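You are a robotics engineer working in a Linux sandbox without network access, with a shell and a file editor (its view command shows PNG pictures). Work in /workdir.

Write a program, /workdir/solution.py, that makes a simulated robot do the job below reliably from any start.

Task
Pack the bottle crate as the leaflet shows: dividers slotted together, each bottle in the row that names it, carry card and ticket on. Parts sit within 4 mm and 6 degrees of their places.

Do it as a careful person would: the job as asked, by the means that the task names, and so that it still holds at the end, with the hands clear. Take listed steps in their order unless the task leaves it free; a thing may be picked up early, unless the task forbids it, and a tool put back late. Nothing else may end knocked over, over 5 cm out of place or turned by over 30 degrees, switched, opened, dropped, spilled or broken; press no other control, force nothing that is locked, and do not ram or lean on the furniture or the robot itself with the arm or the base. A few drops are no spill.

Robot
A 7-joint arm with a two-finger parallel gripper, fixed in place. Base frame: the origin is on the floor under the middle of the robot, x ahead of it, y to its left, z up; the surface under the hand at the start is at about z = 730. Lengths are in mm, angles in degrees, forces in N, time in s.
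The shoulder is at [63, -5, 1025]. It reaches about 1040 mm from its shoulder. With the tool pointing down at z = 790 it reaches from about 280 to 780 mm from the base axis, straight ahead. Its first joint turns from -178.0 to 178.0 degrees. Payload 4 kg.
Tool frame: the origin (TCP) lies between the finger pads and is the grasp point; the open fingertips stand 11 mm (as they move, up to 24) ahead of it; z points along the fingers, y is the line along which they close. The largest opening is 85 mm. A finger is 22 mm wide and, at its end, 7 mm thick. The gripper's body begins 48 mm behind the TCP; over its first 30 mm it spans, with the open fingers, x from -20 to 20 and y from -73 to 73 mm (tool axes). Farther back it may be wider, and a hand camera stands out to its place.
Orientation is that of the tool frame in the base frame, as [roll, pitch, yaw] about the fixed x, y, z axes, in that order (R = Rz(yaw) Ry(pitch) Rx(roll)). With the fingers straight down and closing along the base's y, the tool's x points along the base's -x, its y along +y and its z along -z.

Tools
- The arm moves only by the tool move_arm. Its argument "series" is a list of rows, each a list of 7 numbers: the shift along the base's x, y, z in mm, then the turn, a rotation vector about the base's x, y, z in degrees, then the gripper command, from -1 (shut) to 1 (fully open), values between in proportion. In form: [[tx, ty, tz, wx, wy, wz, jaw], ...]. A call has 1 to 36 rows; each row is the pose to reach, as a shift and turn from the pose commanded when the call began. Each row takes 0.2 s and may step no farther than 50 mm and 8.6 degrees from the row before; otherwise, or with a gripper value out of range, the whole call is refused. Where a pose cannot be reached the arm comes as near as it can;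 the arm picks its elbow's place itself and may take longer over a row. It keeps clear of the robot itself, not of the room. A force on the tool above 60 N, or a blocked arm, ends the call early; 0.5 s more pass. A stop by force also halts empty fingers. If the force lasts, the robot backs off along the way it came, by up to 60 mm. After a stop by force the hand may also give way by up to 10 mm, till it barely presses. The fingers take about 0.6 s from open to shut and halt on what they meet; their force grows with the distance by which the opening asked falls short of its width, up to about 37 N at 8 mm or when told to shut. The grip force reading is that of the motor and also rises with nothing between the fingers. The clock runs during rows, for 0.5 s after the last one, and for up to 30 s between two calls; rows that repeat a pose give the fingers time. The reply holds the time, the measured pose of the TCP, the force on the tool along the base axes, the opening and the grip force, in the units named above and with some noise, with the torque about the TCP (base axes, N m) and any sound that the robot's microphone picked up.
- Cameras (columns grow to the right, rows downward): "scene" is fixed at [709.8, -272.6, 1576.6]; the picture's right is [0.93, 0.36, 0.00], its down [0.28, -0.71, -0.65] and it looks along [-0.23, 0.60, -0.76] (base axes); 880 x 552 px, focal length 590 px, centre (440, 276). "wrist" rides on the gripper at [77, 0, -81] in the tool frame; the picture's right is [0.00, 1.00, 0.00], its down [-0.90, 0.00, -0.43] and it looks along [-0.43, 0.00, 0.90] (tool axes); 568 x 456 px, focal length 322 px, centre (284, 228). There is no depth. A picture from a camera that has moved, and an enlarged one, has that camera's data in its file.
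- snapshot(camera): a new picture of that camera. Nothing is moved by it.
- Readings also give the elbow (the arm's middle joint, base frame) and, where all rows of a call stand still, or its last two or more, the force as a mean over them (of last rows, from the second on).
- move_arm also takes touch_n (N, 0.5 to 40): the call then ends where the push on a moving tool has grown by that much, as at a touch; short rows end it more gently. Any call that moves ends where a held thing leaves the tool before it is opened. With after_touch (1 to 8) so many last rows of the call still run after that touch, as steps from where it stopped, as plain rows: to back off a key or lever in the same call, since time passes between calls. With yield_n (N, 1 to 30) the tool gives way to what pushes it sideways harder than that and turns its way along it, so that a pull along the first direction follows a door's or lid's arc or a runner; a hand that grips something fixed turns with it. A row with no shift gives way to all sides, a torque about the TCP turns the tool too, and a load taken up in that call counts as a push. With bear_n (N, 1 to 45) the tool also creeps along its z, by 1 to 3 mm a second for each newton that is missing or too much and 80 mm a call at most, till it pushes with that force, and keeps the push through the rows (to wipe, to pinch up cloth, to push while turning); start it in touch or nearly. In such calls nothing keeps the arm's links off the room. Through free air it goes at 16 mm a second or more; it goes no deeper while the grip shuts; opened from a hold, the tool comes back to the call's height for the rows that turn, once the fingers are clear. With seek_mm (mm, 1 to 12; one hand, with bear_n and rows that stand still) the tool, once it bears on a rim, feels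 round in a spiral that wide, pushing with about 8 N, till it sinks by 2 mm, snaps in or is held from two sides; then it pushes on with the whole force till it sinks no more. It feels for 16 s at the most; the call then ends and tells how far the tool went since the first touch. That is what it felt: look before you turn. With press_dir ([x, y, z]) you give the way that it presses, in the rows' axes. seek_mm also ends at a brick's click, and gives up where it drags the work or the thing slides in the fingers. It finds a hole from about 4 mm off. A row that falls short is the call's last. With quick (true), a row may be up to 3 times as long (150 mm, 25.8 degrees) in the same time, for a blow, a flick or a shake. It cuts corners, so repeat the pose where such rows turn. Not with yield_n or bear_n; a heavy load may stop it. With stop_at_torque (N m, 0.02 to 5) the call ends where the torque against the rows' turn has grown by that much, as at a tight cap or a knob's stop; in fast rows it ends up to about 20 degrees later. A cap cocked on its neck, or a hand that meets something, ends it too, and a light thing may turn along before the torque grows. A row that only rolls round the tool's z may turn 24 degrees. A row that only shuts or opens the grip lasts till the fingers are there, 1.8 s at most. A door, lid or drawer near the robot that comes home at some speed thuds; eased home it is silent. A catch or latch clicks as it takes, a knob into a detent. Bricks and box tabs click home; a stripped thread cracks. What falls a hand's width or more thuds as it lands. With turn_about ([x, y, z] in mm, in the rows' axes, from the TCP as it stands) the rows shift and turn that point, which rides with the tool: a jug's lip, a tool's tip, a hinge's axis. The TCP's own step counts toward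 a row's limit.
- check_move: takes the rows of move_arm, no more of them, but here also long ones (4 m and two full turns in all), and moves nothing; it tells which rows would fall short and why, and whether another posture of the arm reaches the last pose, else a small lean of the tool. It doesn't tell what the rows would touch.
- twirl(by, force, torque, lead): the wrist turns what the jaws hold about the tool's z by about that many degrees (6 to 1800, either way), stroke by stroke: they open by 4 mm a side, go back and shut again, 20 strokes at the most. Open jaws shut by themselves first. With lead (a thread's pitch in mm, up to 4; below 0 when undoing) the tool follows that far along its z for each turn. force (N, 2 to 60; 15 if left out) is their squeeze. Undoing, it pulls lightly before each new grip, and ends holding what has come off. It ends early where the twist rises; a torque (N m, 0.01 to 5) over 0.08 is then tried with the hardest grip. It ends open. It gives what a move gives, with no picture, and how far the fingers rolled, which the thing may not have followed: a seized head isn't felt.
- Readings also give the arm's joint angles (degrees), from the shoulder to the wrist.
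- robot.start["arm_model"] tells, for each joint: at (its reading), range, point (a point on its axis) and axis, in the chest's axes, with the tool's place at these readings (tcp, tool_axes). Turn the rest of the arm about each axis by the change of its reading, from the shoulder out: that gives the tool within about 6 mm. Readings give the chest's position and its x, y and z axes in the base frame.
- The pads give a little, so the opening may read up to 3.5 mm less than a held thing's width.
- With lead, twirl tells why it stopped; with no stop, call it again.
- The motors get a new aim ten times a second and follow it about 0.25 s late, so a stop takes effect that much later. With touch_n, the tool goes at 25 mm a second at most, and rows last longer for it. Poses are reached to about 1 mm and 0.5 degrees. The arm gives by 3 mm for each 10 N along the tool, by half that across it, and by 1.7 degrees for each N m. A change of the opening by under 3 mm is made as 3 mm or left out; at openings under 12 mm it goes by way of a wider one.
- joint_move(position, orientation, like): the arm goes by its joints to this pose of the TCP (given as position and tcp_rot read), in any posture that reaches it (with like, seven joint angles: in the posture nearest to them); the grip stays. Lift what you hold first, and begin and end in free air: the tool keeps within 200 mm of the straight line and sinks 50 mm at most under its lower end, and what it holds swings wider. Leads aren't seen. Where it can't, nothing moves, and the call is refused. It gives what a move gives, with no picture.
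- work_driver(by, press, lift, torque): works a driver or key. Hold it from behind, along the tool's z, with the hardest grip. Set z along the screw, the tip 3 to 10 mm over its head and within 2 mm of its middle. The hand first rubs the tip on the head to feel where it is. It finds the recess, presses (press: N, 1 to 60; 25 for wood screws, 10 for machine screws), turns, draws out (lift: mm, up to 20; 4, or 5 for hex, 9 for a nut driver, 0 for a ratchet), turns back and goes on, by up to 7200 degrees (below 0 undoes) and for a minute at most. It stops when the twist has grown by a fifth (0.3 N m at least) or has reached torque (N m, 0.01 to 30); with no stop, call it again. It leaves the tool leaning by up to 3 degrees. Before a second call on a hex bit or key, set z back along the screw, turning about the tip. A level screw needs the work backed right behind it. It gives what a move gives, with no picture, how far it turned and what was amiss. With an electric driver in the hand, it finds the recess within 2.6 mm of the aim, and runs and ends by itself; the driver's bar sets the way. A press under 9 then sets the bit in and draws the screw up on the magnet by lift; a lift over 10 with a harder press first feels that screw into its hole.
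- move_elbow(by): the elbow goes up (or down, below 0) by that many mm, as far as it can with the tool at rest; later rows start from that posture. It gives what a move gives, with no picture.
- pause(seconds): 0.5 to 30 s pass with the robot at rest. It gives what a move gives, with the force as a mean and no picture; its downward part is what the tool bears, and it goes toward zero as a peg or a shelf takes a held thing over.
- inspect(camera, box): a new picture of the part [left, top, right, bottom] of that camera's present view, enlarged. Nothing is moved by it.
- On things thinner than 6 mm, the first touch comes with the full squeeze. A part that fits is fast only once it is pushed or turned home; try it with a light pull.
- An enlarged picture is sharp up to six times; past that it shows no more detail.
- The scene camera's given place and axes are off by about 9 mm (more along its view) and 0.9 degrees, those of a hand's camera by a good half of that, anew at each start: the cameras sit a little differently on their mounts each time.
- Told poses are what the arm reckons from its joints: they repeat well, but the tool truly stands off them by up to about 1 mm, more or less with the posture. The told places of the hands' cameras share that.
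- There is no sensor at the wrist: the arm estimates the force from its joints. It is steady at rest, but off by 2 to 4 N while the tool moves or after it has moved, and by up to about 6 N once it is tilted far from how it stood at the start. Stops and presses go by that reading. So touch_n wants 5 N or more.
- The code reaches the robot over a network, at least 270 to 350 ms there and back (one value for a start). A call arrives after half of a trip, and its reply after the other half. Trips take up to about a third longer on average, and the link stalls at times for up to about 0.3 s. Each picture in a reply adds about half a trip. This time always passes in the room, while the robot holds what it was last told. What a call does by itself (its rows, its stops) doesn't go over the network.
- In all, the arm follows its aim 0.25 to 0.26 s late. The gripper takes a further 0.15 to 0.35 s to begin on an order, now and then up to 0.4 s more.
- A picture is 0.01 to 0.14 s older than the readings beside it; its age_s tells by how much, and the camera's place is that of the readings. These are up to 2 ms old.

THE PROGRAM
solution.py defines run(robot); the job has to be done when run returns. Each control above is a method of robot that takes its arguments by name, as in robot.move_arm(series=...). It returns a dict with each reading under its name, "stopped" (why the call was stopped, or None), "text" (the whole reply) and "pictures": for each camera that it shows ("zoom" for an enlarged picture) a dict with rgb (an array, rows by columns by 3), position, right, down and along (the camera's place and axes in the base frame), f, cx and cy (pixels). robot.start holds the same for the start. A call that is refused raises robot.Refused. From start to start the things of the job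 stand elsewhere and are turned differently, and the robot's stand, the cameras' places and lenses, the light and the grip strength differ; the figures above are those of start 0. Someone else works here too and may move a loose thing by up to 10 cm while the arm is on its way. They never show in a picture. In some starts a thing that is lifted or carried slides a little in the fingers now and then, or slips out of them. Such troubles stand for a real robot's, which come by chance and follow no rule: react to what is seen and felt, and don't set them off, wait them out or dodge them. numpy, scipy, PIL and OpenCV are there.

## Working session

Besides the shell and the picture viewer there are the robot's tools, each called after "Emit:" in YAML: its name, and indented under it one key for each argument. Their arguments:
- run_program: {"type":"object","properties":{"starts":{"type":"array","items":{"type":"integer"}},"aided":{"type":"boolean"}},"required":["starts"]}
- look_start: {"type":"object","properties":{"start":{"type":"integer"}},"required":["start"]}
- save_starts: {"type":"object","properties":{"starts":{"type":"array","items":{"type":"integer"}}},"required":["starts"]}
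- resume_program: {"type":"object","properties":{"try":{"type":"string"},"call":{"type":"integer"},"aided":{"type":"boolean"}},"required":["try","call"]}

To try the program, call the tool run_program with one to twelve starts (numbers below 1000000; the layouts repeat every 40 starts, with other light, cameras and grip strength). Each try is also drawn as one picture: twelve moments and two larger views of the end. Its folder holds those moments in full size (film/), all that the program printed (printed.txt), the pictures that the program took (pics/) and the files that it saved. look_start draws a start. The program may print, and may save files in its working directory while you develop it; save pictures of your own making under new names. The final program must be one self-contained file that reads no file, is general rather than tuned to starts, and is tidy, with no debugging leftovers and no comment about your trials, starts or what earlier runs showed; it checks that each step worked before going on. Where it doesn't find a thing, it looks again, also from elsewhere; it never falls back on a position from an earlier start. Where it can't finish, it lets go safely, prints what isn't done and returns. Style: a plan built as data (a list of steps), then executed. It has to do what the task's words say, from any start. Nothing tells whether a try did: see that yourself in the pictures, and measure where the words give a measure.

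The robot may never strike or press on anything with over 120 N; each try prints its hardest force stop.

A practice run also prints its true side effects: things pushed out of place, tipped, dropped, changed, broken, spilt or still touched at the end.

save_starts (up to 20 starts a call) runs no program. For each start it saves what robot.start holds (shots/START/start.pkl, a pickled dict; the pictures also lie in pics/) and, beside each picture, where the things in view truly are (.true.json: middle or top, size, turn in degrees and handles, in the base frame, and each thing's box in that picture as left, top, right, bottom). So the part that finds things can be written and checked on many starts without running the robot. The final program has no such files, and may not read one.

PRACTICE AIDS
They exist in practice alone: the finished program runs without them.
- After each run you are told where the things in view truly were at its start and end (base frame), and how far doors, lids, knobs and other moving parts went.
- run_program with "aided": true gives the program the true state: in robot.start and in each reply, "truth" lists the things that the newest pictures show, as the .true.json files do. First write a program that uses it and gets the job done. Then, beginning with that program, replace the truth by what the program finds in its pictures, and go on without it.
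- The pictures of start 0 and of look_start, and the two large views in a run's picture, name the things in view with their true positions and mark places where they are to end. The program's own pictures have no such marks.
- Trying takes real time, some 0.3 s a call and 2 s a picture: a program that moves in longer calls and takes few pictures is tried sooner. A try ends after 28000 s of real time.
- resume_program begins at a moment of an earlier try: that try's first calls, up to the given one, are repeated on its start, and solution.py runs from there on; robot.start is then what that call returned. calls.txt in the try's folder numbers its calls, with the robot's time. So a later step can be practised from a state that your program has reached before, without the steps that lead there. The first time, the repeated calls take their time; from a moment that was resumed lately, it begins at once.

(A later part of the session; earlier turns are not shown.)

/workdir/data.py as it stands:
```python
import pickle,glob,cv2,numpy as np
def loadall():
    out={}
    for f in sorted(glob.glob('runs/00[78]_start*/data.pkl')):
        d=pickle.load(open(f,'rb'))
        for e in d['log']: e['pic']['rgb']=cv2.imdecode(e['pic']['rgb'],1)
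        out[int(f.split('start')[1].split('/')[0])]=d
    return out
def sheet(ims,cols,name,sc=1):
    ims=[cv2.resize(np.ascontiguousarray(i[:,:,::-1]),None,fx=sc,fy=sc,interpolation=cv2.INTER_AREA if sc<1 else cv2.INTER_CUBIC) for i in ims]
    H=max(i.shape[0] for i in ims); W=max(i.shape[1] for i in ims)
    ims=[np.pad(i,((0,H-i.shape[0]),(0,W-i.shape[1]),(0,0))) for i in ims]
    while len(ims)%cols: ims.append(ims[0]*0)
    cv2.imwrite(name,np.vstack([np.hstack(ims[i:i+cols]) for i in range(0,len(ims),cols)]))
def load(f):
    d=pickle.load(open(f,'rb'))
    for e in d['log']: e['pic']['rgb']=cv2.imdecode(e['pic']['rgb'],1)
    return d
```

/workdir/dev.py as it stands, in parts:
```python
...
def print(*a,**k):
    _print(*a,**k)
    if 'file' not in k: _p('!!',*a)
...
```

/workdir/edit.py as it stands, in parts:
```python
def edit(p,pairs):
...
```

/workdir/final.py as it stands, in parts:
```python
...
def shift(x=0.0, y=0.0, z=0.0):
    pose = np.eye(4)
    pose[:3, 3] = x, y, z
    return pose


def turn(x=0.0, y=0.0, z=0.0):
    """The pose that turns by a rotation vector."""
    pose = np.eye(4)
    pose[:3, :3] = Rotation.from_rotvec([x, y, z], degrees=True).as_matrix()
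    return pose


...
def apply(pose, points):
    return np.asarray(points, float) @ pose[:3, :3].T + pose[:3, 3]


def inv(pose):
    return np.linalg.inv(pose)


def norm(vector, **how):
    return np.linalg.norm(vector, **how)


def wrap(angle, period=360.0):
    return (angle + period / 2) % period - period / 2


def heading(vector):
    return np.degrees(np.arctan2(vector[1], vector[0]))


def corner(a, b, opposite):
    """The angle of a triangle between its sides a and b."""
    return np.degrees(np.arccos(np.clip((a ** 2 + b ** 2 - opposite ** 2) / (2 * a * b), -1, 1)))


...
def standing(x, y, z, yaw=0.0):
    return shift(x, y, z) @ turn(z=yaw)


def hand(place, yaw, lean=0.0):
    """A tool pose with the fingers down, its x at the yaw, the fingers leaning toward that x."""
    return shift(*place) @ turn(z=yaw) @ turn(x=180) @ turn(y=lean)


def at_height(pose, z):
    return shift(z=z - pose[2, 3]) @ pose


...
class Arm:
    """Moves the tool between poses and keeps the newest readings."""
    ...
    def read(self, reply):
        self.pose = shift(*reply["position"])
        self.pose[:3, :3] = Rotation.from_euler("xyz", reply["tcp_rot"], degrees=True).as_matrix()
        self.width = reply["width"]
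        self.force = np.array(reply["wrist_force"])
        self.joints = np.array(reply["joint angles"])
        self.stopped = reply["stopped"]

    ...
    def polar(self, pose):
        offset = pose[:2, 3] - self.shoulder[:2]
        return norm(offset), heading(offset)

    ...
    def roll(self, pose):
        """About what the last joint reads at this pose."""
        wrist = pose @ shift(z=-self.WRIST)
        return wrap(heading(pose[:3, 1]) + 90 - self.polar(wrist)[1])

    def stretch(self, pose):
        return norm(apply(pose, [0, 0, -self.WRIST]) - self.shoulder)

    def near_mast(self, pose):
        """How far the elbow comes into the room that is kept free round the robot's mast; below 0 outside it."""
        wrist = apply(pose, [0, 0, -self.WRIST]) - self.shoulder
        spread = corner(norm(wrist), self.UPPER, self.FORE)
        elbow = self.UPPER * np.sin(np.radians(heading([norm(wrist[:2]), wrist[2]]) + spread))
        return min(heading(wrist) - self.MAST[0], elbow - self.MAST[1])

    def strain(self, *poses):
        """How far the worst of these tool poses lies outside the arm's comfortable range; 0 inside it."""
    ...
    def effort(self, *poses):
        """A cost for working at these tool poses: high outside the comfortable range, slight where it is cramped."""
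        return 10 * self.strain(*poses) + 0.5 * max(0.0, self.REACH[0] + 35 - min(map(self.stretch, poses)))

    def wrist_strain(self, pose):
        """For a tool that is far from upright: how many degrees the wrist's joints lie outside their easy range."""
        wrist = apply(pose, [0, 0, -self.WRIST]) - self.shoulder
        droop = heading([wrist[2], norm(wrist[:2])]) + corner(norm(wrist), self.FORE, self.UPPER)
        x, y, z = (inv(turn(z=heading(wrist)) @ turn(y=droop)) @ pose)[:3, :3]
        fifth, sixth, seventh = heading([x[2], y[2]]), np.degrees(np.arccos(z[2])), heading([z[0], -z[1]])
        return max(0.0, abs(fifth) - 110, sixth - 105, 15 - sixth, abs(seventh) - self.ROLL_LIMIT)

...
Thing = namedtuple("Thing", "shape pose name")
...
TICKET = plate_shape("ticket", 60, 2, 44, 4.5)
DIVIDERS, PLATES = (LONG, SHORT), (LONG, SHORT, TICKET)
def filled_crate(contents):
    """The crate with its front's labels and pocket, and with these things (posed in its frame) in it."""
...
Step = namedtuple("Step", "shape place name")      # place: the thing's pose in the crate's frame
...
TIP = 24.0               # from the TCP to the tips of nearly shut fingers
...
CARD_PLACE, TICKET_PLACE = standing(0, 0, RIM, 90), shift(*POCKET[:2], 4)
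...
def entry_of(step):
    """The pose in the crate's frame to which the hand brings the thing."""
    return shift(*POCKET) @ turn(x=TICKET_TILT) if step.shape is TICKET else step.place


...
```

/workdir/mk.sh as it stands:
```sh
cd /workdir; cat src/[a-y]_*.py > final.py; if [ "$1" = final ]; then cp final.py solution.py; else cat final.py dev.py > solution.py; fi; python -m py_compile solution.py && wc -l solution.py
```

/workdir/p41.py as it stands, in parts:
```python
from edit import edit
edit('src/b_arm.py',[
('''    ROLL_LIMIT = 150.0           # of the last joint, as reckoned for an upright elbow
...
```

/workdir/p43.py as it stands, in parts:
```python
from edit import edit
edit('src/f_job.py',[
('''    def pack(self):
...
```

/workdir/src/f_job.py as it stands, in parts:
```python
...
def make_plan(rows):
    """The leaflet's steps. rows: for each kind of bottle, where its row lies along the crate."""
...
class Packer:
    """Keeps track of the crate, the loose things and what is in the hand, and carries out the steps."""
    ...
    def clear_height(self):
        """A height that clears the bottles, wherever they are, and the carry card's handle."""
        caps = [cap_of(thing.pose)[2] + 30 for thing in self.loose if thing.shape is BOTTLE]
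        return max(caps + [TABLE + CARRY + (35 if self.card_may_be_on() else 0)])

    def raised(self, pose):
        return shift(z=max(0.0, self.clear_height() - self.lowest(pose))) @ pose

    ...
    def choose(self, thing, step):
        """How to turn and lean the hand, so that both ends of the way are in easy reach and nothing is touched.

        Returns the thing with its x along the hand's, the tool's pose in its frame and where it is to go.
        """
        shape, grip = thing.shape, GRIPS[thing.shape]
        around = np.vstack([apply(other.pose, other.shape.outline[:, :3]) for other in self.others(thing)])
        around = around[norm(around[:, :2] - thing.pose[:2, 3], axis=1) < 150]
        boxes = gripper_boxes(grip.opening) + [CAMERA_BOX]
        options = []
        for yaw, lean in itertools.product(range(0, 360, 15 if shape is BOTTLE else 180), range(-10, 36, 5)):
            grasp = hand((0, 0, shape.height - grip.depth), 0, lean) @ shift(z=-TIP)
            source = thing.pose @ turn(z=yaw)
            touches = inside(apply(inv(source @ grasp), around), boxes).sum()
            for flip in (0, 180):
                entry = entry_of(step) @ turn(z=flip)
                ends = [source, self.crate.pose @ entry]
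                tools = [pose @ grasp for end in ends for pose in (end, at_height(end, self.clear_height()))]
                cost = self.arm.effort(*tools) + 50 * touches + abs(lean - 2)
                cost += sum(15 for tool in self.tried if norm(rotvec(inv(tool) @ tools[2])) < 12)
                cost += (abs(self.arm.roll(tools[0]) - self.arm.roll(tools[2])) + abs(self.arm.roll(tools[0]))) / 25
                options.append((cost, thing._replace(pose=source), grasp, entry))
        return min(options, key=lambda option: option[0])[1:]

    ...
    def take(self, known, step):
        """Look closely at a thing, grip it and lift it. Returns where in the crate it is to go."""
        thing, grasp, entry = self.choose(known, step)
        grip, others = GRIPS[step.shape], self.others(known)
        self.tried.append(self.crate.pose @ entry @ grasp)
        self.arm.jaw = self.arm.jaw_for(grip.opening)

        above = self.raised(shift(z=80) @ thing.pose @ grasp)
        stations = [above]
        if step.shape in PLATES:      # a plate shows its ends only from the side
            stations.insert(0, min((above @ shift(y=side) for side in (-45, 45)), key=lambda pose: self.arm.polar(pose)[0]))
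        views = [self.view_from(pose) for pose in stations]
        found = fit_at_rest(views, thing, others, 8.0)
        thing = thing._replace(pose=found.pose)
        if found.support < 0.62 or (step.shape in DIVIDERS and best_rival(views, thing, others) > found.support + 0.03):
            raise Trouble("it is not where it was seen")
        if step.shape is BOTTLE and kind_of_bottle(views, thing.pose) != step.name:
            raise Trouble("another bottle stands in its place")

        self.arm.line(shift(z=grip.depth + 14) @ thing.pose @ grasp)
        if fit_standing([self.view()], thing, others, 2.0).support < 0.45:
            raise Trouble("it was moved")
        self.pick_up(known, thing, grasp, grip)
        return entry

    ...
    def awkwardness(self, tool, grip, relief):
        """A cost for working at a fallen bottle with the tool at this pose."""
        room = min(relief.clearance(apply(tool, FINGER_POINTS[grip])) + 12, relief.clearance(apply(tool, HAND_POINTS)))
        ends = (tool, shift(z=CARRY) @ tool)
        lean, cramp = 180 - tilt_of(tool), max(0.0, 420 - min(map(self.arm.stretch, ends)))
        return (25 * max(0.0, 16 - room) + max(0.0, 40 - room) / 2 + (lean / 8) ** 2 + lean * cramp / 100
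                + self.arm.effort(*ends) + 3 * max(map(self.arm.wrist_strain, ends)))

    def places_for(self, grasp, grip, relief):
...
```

```bash
cd /workdir && cat > t50.py <<'EOF'
import pickle,sys
from final import *
d=pickle.load(open(f'runs/{sys.argv[1]}/data.pkl','rb'))
class R: start=d['start']
arm=Arm(R)
crate=d['crate']
def wj(pose):
    wrist = apply(pose, [0, 0, -arm.WRIST]) - arm.shoulder
    droop = heading([wrist[2], norm(wrist[:2])]) + corner(norm(wrist), arm.FORE, arm.UPPER)
    x, y, z = (inv(turn(z=heading(wrist)) @ turn(y=droop)) @ pose)[:3, :3]
    return np.round([heading(wrist),heading([x[2], y[2]]), np.degrees(np.arccos(z[2])), heading([z[0], -z[1]])])
step=Step(TICKET,TICKET_PLACE,'ticket')
for flip in (0,180):
  for lean in (-10,0,10,20,35):
    grasp = hand((0, 0, 44 - 14), 0, lean) @ shift(z=-TIP)
    end=crate@entry_of(step)@turn(z=flip)
    for pose in (end,at_height(end,910)):
        t=pose@grasp
        print(flip,lean,round(pose[2,3]),'roll',round(arm.roll(t)),'stretch',round(arm.stretch(t)),'mast',round(arm.near_mast(t)),'j1,5,6,7',wj(t),'ws',round(arm.wrist_strain(t)))
EOF
python t50.py 043_start82; awk '/ticket lean/{f=1} f' runs/043_start82/log.txt | cut -c1-420 | sed -n 60,100p;  awk '/ticket lean/{f=1} f' runs/043_start162/log.txt | grep -E 'lean|picked|!!|TEXT'| cut -c1-300
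```

```text
0 -10 755 roll -102 stretch 232 mast -16 j1,5,6,7 [ 52. 163.  18. -62.] ws 53
0 -10 910 roll -102 stretch 312 mast -16 j1,5,6,7 [52. 12. 27. 91.] ws 0
0 0 755 roll -116 stretch 250 mast -8 j1,5,6,7 [  66. -137.   14. -108.] ws 27
0 0 910 roll -116 stretch 327 mast -2 j1,5,6,7 [ 66. -18.  32. 130.] ws 0
0 10 755 roll -127 stretch 279 mast -16 j1,5,6,7 [  77.  -87.   21. -146.] ws 0
0 10 910 roll -127 stretch 349 mast 9 j1,5,6,7 [ 77. -32.  43. 151.] ws 1
0 20 755 roll -134 stretch 317 mast -33 j1,5,6,7 [  84.  -66.   32. -160.] ws 10
0 20 910 roll -134 stretch 374 mast 16 j1,5,6,7 [ 84. -37.  54. 162.] ws 12
0 35 755 roll -141 stretch 381 mast -75 j1,5,6,7 [  91.  -52.   50. -167.] ws 17
0 35 910 roll -141 stretch 415 mast 4 j1,5,6,7 [ 91. -40.  69. 171.] ws 21
180 -10 755 roll 53 stretch 279 mast -16 j1,5,6,7 [ 77. -87.  21.  34.] ws 0
180 -10 910 roll 53 stretch 349 mast 9 j1,5,6,7 [ 77. -32.  43. -29.] ws 0
180 0 755 roll 64 stretch 250 mast -8 j1,5,6,7 [  66. -137.   14.   72.] ws 27
180 0 910 roll 64 stretch 327 mast -2 j1,5,6,7 [ 66. -18.  32. -50.] ws 0
180 10 755 roll 78 stretch 232 mast -16 j1,5,6,7 [ 52. 163.  18. 118.] ws 53
180 10 910 roll 78 stretch 312 mast -16 j1,5,6,7 [ 52.  12.  27. -89.] ws 0
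180 20 755 roll 92 stretch 229 mast -30 j1,5,6,7 [ 38. 131.  28. 133.] ws 21
180 20 910 roll 92 stretch 303 mast -30 j1,5,6,7 [  38.   42.   32. -130.] ws 0
180 35 755 roll 110 stretch 254 mast -60 j1,5,6,7 [ 20. 101.  41. 141.] ws 0
180 35 910 roll 110 stretch 304 mast -48 j1,5,6,7 [  20.   59.   49. -162.] ws 12
[482 1062s]    blue 0.0
[482 1062s] tints 
[482 1062s] stock crate(329,362) ticke(100,403)
[482 1062s] ticket lean 10 strain 0 joints [ 20.   9. -47. 123.   9.  51.  59.]
[486 1072s]    take ticket sup 0.86 e 0.81 n 108 d [-0.1  0.2  0. ] [ 0.  0. -1.] truth[ 1.3 -1.   0. ] yaw 1.0 tilt 3
[488 1075s]    take ticket sup 0.87 e 0.73 n 55 d [-0.  -0.3  0. ] [0.  0.  0.1] truth[ 1.3 -0.7  0. ] yaw 0.9 tilt 3
[489 1077s]    feel short -0.2 [-0.7  0.1  0.5] 20.0
[492 1084s]    picked [ 62.  29. -42.  93.  25.  75.  22.] 1.9
[494 1086s]    check_crate crate sup 0.80 e 0.83 n 127 d [0.2 0.5 0. ] [ 0.  0. -0.] truth[-2.3 -0.9  0. ] yaw 0.0 tilt 0
[497 1090s]    check_crate crate sup 0.77 e 1.00 n 86 d [0.  0.2 0. ] [0.  0.  0.3] truth[-2.3 -1.1  0. ] yaw -0.3 tilt 0
[499 1092s]    check_crate crate sup 0.93 e 1.00 n 70 d [-0.5 -0.5  0. ] [0.  0.  0.1] truth[-1.9 -0.6  0. ] yaw -0.3 tilt 0
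[501 1096s]    stop: stopped in row 12: the force on the tool changed by as much as was asked; the commanded po [-0.1  0.7  0.9] 1.9
[501 1096s]    feel short 3.9 [-0.1  0.7  0.9] 1.9
[509 1109s]    check_crate crate sup 0.92 e 0.86 n 155 d [0.1 0.  0. ] [ 0.   0.  -0.4] truth[-1.9 -0.6  0. ] yaw 0.1 tilt 0
[509 1109s]    blue 0.95
[509 1109s]    blue 0.0
[511 1111s]    check_crate crate sup 0.88 e 0.86 n 155 d [-0.3 -0.   0. ] [0.  0.  0.1] truth[-1.6 -0.6  0. ] yaw -0.0 tilt 0
[511 1111s]    blue 0.95
[511 1111s]    blue 0.0
[512 1111s]    shown_in_place carry card sup 1.00 e 1.00 n 56 d [-0.5 -0.7  0. ] [ 0.   0.  -0.2] truth[-0.1  1.2  0. ] yaw 0.2 tilt 0
[521 1131s]    check_crate crate sup 0.90 e 0.89 n 154 d [-0.3  0.7  0. ] [0.  0.  0.1] truth[-1.9 -0.7  0. ] yaw 0.1 tilt 0
[521 1131s]    shown_in_place carry card sup 0.99 e 0.99 n 525 d [-0.7 -0.3  0. ] [ 0.   0.  -0.1] truth[-0.   1.1  0. ] yaw 0.2 tilt 0
[521 1131s] !! The crate is packed.
[521 1131s] end cpu 102 lowest elbow 1250.9
[316 727s] ticket lean 35 strain 0 joints [ 48.  26.  -7.  95.   4.  59. -17.]
[326 746s]    picked [ 100.   40.    2.   76.   18.   94. -149.] 2.0
[330 751s]    TEXT -0.18, -0.16] width: 2.0 grasp_force: 34.7 joint angles: [95.0, 23.6, 1.8, 116.6, 39.2, 65.8, -175.3] elbow: [51.1, 167.9, 1409.8] out of reach, approached as far as the arm can: row 2 (row 2: the arm would meet the robot's body; short by 27.0 mm and 0.0 degrees) joints allow a tu
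[330 751s] !! ticket: the arm fell short of a pose
[357 806s] ticket lean 35 strain 2 joints [  6.  15. -66. 122.  18.  53.  48.]
[362 821s] !! ticket: it is not where it was seen
[383 860s] ticket lean 35 strain 2 joints [  2.  19. -74. 122.  23.  55.  42.]
[393 882s]    picked [  2.  38. -82. 120.  16.  33.  47.] 2.0
[422 929s] carry card lean 0 strain 0 joints [  2.  19. -72. 122.  23.  54.  43.]
[430 944s]    picked [ 29.  29. -38.  90.  19.  68. -30.] 6.0
[437 957s] !! The crate is packed.
```

```bash
cd /workdir && cat lib.py | head -50; cat > t51.py <<'EOF'
import pickle,sys
from final import *
d=pickle.load(open(f'runs/043_start82/data.pkl','rb'))
ims=[]
for e in d['log']:
    if 369<=e['call']<=373:
        print(e['call'],e['tag'])
        ims.append(cv2.imdecode(e['pic']['rgb'],1)[...,::-1])
cv2.imwrite('/tmp/v.png',np.hstack(ims))
EOF
python t51.py
```

```text
import glob
for f in sorted(glob.glob('/workdir/src/[a-y]_*.py')): exec(compile(open(f).read(),f,'exec'))
from data import *
import time
np.set_printoptions(suppress=True,linewidth=200,precision=2)
def truthpose(t):
    p=standing(t['centre'][0],t['centre'][1],t['foot_top_z'][0],t['yaw'])
    if 'crate' in t['name']: p=p@shift(y=4.4)
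    if 'card' in t['name']: p=p@turn(z=90)
    return p
def err(p,q,per=180):
    d=inv(q)@p; return np.r_[d[:3,3],wrap(yaw_of(d),per)]
def draw(view,things,others=(),sc=1):
    im=cv2.resize(view.rgb,None,fx=sc,fy=sc,interpolation=cv2.INTER_CUBIC)
    for shape,pose in things:
        for e in gather([view],shape,pose,others,2):
            m=e.nearest(np.zeros(e.count),e.blur(.25))[1]
            for u,k in zip(e.pixels,m): cv2.circle(im,tuple(int(x) for x in ((u+.5)*sc-.5)*16),14,(0,255,0) if k>.2 else (255,0,255),-1,cv2.LINE_AA,4)
    return im
def mkviews(d):
    e=d['log'][0]; lens=Lens(inv(e['pose'])@camera_pose(e['pic']))
    V={}
    for e in d['log']: V.setdefault(e['tag'],[]).append(View(e['pic'],lens,e['width']))
    return lens,V
def run_views(name):
    d=load(f'runs/{name}/data.pkl'); lens=Lens(d['mount']); lens.error=d['error']
    for e in d['log']: e['view']=View(e['pic'],lens,e['width'])
    return d
def things_of(T):
    SH={'long':LONG,'short':SHORT,'card':CARD,'ticket':TICKET,'small':BOTTLE,'crate':CRATE}
    return [Thing([SH[k] for k in SH if k in t['name']][0],truthpose(t),t['name']) for t in T]
371 start/take
373 start/take
```

View /tmp/v.png

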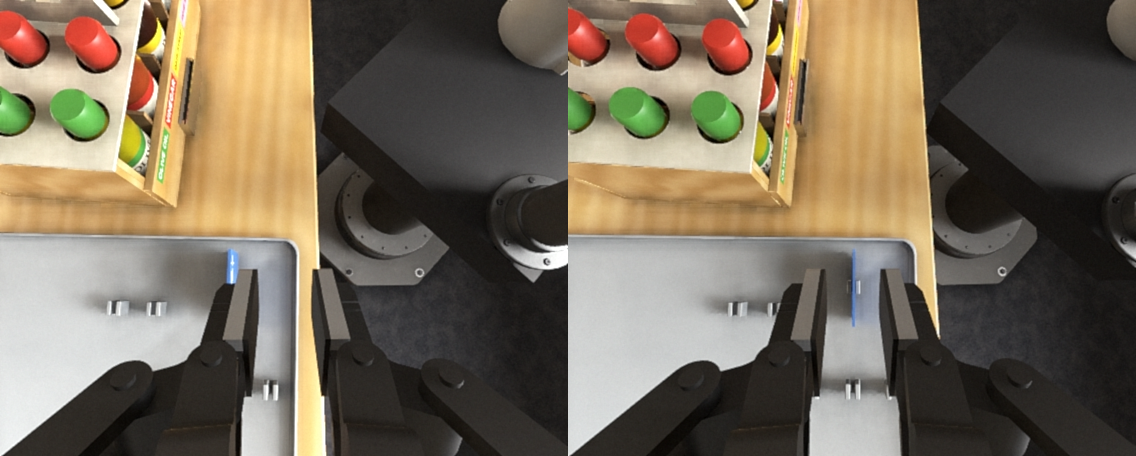

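```bash
cd /workdir && cp final.py /tmp/old_final.py && cat > p44.py <<'EOF'
from edit import edit
edit('src/b_arm.py',[
('''        """A cost for working at these tool poses: high outside the comfortable range, slight where it is cramped."""
        return 10 * self.strain(*poses) + 0.5 * max(0.0, self.REACH[0] + 35 - min(map(self.stretch, poses)))
''','''        """A cost for working at these tool poses: high outside the comfortable range, slight where it is cramped."""
        cramp = max(0.0, self.REACH[0] + 35 - min(map(self.stretch, poses)))
        return 10 * self.strain(*poses) + 3 * max(map(self.wrist_strain, poses)) + cramp / 2
'''),
('''        """For a tool that is far from upright: how many degrees the wrist's joints lie outside their easy range."""''',
 '''        """How many degrees the wrist's joints lie outside their easy range, as reckoned for an upright elbow."""'''),
('''        fifth, sixth, seventh = heading([x[2], y[2]]), np.degrees(np.arccos(z[2])), heading([z[0], -z[1]])
''','''        fifth, sixth = heading([x[2], y[2]]), np.degrees(np.arccos(z[2]))
        seventh = self.roll(pose) + wrap(heading([z[0], -z[1]]) - self.roll(pose))
'''),
])
edit('src/f_job.py',[
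('''        return (25 * max(0.0, 16 - room) + max(0.0, 40 - room) / 2 + (lean / 8) ** 2 + lean * cramp / 100
                + self.arm.effort(*ends) + 3 * max(map(self.arm.wrist_strain, ends)))
''','''        crowding = 25 * max(0.0, 16 - room) + max(0.0, 40 - room) / 2
        return crowding + (lean / 8) ** 2 + lean * cramp / 100 + self.arm.effort(*ends)
'''),
('cost += sum(15 for','cost += sum(50 for'),
('''        above = self.raised(shift(z=80) @ thing.pose @ grasp)
        stations = [above]
        if step.shape in PLATES:      # a plate shows its ends only from the side
            stations.insert(0, min((above @ shift(y=side) for side in (-45, 45)), key=lambda pose: self.arm.polar(pose)[0]))
''','''        stations = [shift(z=80) @ thing.pose @ grasp]
        if step.shape in PLATES:      # a plate shows its ends only from the side
            sides = [self.raised(thing.pose @ grasp @ shift(y=side, z=-110)) for side in (-45, 45)]
            stations.insert(0, min(sides, key=lambda pose: (self.arm.strain(pose), self.arm.polar(pose)[0])))
'''),
])
EOF
python p44.py && sh mk.sh && cat > t52.py <<'EOF'
import pickle,sys,glob,importlib.util,numpy as np
def load(p,n):
    s=importlib.util.spec_from_file_location(n,p); m=importlib.util.module_from_spec(s); s.loader.exec_module(m); return m
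O,N=load('/tmp/old_final.py','o'),load('final.py','n')
seen=set()
for f in sorted(glob.glob('runs/0[234]*/data.pkl'),reverse=True):
    st=int(f.split('start')[1].split('/')[0])%40
    if st in seen: continue
    d=pickle.load(open(f,'rb'))
    if d.get('crate') is None or not d['truth'] or d['start']['t']>0: continue
    seen.add(st); res=[]
    for M in (O,N):
        class R: start=d['start']
        P=M.Packer.__new__(M.Packer); P.arm=M.Arm(R); P.held=None; P.tried=[]; P.loose=[]
        P.crate=M.Thing(M.filled_crate([]),d['crate'],'crate')
        plan=M.make_plan(dict(zip(M.TINTS,M.ROWS))); out=[]
        for i,step in enumerate(plan):
            P.todo=plan[i:]
            c=[t for t in d['truth'] if step.name.split()[-1 if step.shape is M.TICKET else 0] in t['name']]
            if not c: out.append(None); continue
            t=c[i%len(c)]; p=M.standing(t['centre'][0],t['centre'][1],734,t['yaw']+(90 if 'card' in t['name'] else 0))
            th,g,e=P.choose(M.Thing(step.shape,p,step.name),step)
            tools=[q@g for end in (th.pose,d['crate']@e) for q in (end,M.at_height(end,P.clear_height()))]
            out.append((step.name[:5],round(M.heading([-g[2,2],g[0,2]])),round(P.arm.roll(tools[2])),round(P.arm.strain(*tools)),round(max(map(P.arm.wrist_strain,tools)))))
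        res.append(out)
    print(st,'ticket',res[1][-1],'| changed',[(a,b) for a,b in zip(*res) if a and a[:3]!=b[:3]],flush=True)
EOF
python t52.py
```

```text
1744 solution.py
2 ticket ('ticke', -10, 53, 9, 0) | changed [(('ticke', 35, -141, 4, 21), ('ticke', -10, 53, 9, 0))]
7 ticket ('ticke', -10, 33, 0, 0) | changed []
3 ticket ('ticke', -10, 68, 9, 0) | changed [(('vineg', 10, 89, 0, 0), ('vineg', 5, 86, 21, 0)), (('ticke', 15, -117, 0, 2), ('ticke', -10, 68, 9, 0))]
14 ticket ('ticke', 30, 134, 0, 41) | changed [(('long ', 0, 91, 0, 0), ('long ', 0, -89, 0, 0)), (('long ', 0, 92, 0, 0), ('long ', 0, -88, 0, 0))]
1 ticket ('ticke', 5, 56, 11, 15) | changed [(('vineg', 5, -121, 0, 0), ('vineg', -5, 59, 0, 0)), (('ticke', 30, -145, 0, 24), ('ticke', 5, 56, 11, 15))]
0 ticket ('ticke', -5, 66, 0, 0) | changed [(('vineg', 25, 90, 0, 0), ('vineg', 25, -115, 0, 97)), (('date ', 15, 89, 0, 0), ('date ', 10, 87, 8, 0)), (('date ', 15, 89, 0, 0), ('date ', 35, -120, 0, 85)), (('ticke', 0, 70, 0, 7), ('ticke', -5, 66, 0, 0))]
5 ticket ('ticke', 5, 50, 11, 11) | changed [(('ticke', 30, -148, 0, 23), ('ticke', 5, 50, 11, 11))]
19 ticket ('ticke', -5, 73, 0, 4) | changed [(('ticke', 0, 78, 0, 13), ('ticke', -5, 73, 0, 4))]
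17 ticket ('ticke', 35, -140, 0, 38) | changed [(('ticke', 25, -135, 0, 16), ('ticke', 35, -140, 0, 38))]
16 ticket ('ticke', -10, 71, 0, 0) | changed [(('ticke', 5, -103, 0, 15), ('ticke', -10, 71, 0, 0))]
12 ticket ('ticke', -10, 75, 0, 0) | changed [(('vineg', 15, 94, 0, 0), ('vineg', -10, -89, 12, 50)), (('ticke', 10, -105, 0, 14), ('ticke', -10, 75, 0, 0))]
10 ticket ('ticke', 5, 63, 1, 9) | changed [(('ticke', 10, 67, 0, 24), ('ticke', 5, 63, 1, 9))]
8 ticket ('ticke', 10, 39, 6, 4) | changed [(('ticke', 15, 43, 2, 47), ('ticke', 10, 39, 6, 4))]
6 ticket ('ticke', -10, -63, 3, 0) | changed [(('long ', 0, 100, 0, 0), ('long ', 0, -80, 0, 0)), (('long ', 0, 101, 0, 0), ('long ', 0, -79, 0, 0)), (('olive', 5, -91, 0, 0), ('olive', 0, -88, 15, 0)), (('vineg', 20, -95, 0, 0), ('vineg', 35, 115, 0, 92)), (('ticke', 5, 113, 0, 6), ('ticke', -10, -63, 3, 0))]
4 ticket ('ticke', 30, 132, 0, 42) | changed [(('long ', 0, 91, 0, 0), ('long ', 0, -89, 0, 0)), (('long ', 0, 91, 0, 0), ('long ', 0, -89, 0, 0))]
18 ticket ('ticke', -10, 65, 0, 0) | changed [(('vineg', 20, 89, 0, 0), ('vineg', 20, -111, 0, 100)), (('date ', 10, 89, 0, 0), ('date ', 5, 86, 11, 0)), (('date ', 10, 88, 0, 0), ('date ', 5, 85, 11, 0)), (('ticke', 0, 74, 0, 9), ('ticke', -10, 65, 0, 0))]
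15 ticket ('ticke', 25, 143, 0, 45) | changed [(('long ', 0, 100, 0, 0), ('long ', 0, -80, 0, 0)), (('long ', 0, 102, 0, 0), ('long ', 0, -78, 0, 0))]
13 ticket ('ticke', -10, -64, 0, 0) | changed [(('long ', 0, 96, 0, 0), ('long ', 0, -84, 0, 0)), (('long ', 0, 97, 0, 0), ('long ', 0, -83, 0, 0)), (('vineg', 5, -90, 0, 0), ('vineg', -5, -83, 0, 66)), (('ticke', 20, 126, 0, 7), ('ticke', -10, -64, 0, 0))]
11 ticket ('ticke', 5, 66, 0, 10) | changed []
9 ticket ('ticke', -5, -56, 0, 0) | changed [(('long ', 0, 106, 0, 0), ('long ', 0, -74, 0, 0)), (('long ', 0, 108, 0, 0), ('long ', 0, -72, 0, 0)), (('vineg', 15, -87, 0, 0), ('vineg', 10, -84, 7, 0))]
```

```bash
cd /workdir && git diff --no-index /tmp/old_final.py final.py | head -80; cat > t53.py <<'EOF'
exec(open('t52.py').read().split('seen=set()')[0])
d=pickle.load(open('runs/043_start160/data.pkl','rb'))
for M in (O,N):
    class R: start=d['start']
    P=M.Packer.__new__(M.Packer); P.arm=M.Arm(R); P.held=None; P.tried=[]; P.loose=[]
    P.crate=M.Thing(M.filled_crate([]),d['crate'],'crate')
    plan=M.make_plan(dict(zip(M.TINTS,M.ROWS))); P.todo=plan; step=plan[8]
    th,g,e=P.choose(M.Thing(step.shape,M.standing(824,187,734),step.name),step)
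    tools=[q@g for end in (th.pose,d['crate']@e) for q in (end,M.at_height(end,P.clear_height()))]
    for K in (O,N):
        A=K.Arm(R); print([(round(A.roll(t)),round(A.stretch(t)),round(A.wrist_strain(t))) for t in tools],A.effort(*tools))
EOF
python t53.py
```

```text
[(2, 655, 0), (2, 692, 0), (90, 608, 0), (90, 647, 0)] 0.0
[(2, 655, 0), (2, 692, 0), (90, 608, 106), (90, 647, 116)] 347.0088759596926
[(-17, 659, 0), (-17, 696, 0), (-115, 671, 0), (-115, 707, 0)] 0.0
[(-17, 659, 0), (-17, 696, 0), (-115, 671, 89), (-115, 707, 97)] 292.4850113388334bash: git: command not found
```

```bash
cd /workdir && sed -i 's/wrap(heading(\[z\[0\], -z\[1\]\]) - self.roll(pose))/wrap(heading(z) - self.roll(pose))/' src/b_arm.py && sh mk.sh && python t52.py
```

```text
1744 solution.py
2 ticket ('ticke', -10, 53, 9, 0) | changed [(('ticke', 35, -141, 4, 21), ('ticke', -10, 53, 9, 0))]
7 ticket ('ticke', -10, 33, 0, 0) | changed []
3 ticket ('ticke', -10, 68, 4, 0) | changed [(('ticke', 15, -117, 0, 2), ('ticke', -10, 68, 4, 0))]
14 ticket ('ticke', 35, 137, 0, 62) | changed [(('ticke', 30, 134, 0, 23), ('ticke', 35, 137, 0, 62))]
1 ticket ('ticke', 30, -145, 0, 36) | changed []
0 ticket ('ticke', -5, 66, 0, 0) | changed [(('ticke', 0, 70, 0, 7), ('ticke', -5, 66, 0, 0))]
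5 ticket ('ticke', 30, -148, 0, 37) | changed []
19 ticket ('ticke', -5, 73, 0, 4) | changed [(('ticke', 0, 78, 0, 13), ('ticke', -5, 73, 0, 4))]
17 ticket ('ticke', 35, -140, 0, 51) | changed [(('ticke', 25, -135, 0, 16), ('ticke', 35, -140, 0, 51))]
16 ticket ('ticke', -10, 71, 0, 0) | changed [(('ticke', 5, -103, 0, 15), ('ticke', -10, 71, 0, 0))]
12 ticket ('ticke', -10, 75, 0, 0) | changed [(('ticke', 10, -105, 0, 14), ('ticke', -10, 75, 0, 0))]
10 ticket ('ticke', 5, 63, 1, 9) | changed [(('ticke', 10, 67, 0, 24), ('ticke', 5, 63, 1, 9))]
8 ticket ('ticke', 10, 39, 6, 4) | changed [(('ticke', 15, 43, 2, 47), ('ticke', 10, 39, 6, 4))]
6 ticket ('ticke', -10, -63, 0, 0) | changed [(('ticke', 5, 113, 0, 6), ('ticke', -10, -63, 0, 0))]
4 ticket ('ticke', 35, 135, 0, 61) | changed [(('ticke', 30, 132, 0, 22), ('ticke', 35, 135, 0, 61))]
18 ticket ('ticke', -10, 65, 0, 0) | changed [(('ticke', 0, 74, 0, 9), ('ticke', -10, 65, 0, 0))]
15 ticket ('ticke', 30, 145, 0, 59) | changed [(('ticke', 25, 143, 0, 22), ('ticke', 30, 145, 0, 59))]
13 ticket ('ticke', -10, -64, 0, 0) | changed [(('ticke', 20, 126, 0, 7), ('ticke', -10, -64, 0, 0))]
11 ticket ('ticke', 5, 66, 0, 10) | changed []
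9 ticket ('ticke', -5, -56, 0, 0) | changed []
```

```bash
cd /workdir && sed -i 's/heading(\[z\[0\], -z\[1\]\])\])/arm.roll(pose)+wrap(heading(z)-arm.roll(pose))])/; s/for lean in (-10,0,10,20,35)/for lean in (-10,20,25,30,35)/' t50.py && python t50.py 043_start174; awk '/ticket lean/{f=1} f' runs/043_start174/log.txt | grep -E 'lean|picked|!!|TEXT|let go'| cut -c1-300; grep -n "joint angles" runs/043_start174/calls.txt | tail -12 | cut -c1-200; head -c 600 runs/043_start174/calls.txt
```

```text
0 -10 755 roll -68 stretch 193 mast -80 j1,5,6,7 [-12. 134.  25.  68.] ws 24
0 -10 910 roll -68 stretch 284 mast -80 j1,5,6,7 [-12.  29.  38. -45.] ws 0
0 20 755 roll -121 stretch 209 mast -27 j1,5,6,7 [  41. -108.   30. -233.] ws 83
0 20 910 roll -121 stretch 288 mast -27 j1,5,6,7 [  41.  -41.   46. -154.] ws 4
0 25 755 roll -126 stretch 225 mast -32 j1,5,6,7 [  46.  -95.   33. -226.] ws 76
0 25 910 roll -126 stretch 294 mast -22 j1,5,6,7 [  46.  -44.   51. -162.] ws 12
0 30 755 roll -130 stretch 243 mast -45 j1,5,6,7 [  51.  -84.   36. -221.] ws 71
0 30 910 roll -130 stretch 302 mast -17 j1,5,6,7 [  51.  -45.   56. -168.] ws 18
0 35 755 roll -134 stretch 263 mast -59 j1,5,6,7 [  54.  -75.   40. -216.] ws 66
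0 35 910 roll -134 stretch 311 mast -14 j1,5,6,7 [  54.  -46.   60. -172.] ws 22
180 -10 755 roll 74 stretch 187 mast -42 j1,5,6,7 [  26. -142.   26.  -70.] ws 32
180 -10 910 roll 74 stretch 280 mast -42 j1,5,6,7 [ 26. -27.  36.  52.] ws 0
180 20 755 roll 125 stretch 220 mast -93 j1,5,6,7 [-25. 100.  29. 229.] ws 79
180 20 910 roll 125 stretch 296 mast -93 j1,5,6,7 [-25.  40.  48. 157.] ws 7
180 25 755 roll 130 stretch 237 mast -98 j1,5,6,7 [-30.  87.  33. 222.] ws 72
180 25 910 roll 130 stretch 304 mast -98 j1,5,6,7 [-30.  43.  53. 164.] ws 14
180 30 755 roll 134 stretch 257 mast -102 j1,5,6,7 [-34.  77.  37. 217.] ws 67
180 30 910 roll 134 stretch 313 mast -102 j1,5,6,7 [-34.  44.  58. 169.] ws 19
180 35 755 roll 137 stretch 277 mast -105 j1,5,6,7 [-37.  69.  41. 212.] ws 62
180 35 910 roll 137 stretch 323 mast -105 j1,5,6,7 [-37.  44.  62. 173.] ws 23
[357 803s] ticket lean 30 strain 0 joints [ 47.  24.  53. 108. -22.  59.  26.]
[367 822s]    picked [ 52.   5.  34. 129. -45.  46. 103.] 1.9
[397 879s] !! The crate is packed.
1 5.5 s move_arm
2 9.2 s move_arm
3 11.8 s move_arm
4 12.1 s snapshot
5 14.7 s move_arm
6 15.1 s snapshot
7 17.5 s move_arm
8 17.8 s snapshot
9 20.4 s move_arm
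10 20.7 s snapshot
11 23.1 s move_arm
12 23.4 s snapshot
13 25.8 s move_arm
14 26.1 s snapshot
15 28.6 s move_arm
16 29.0 s snapshot
17 36.8 s move_arm
18 42.0 s move_arm
19 42.3 s snapshot
20 45.5 s move_arm
21 45.8 s snapshot
22 49.0 s move_arm
23 49.3 s snapshot
24 52.5 s move_arm
25 52.8 s snapshot
26 56.0 s move_arm
27 56.3 s snapshot
28 68.0 s move_arm
29 70.8 s move_arm
30 71.1 s snapshot
31 71.6 s inspect
32 105.5 s move_arm
33 
```

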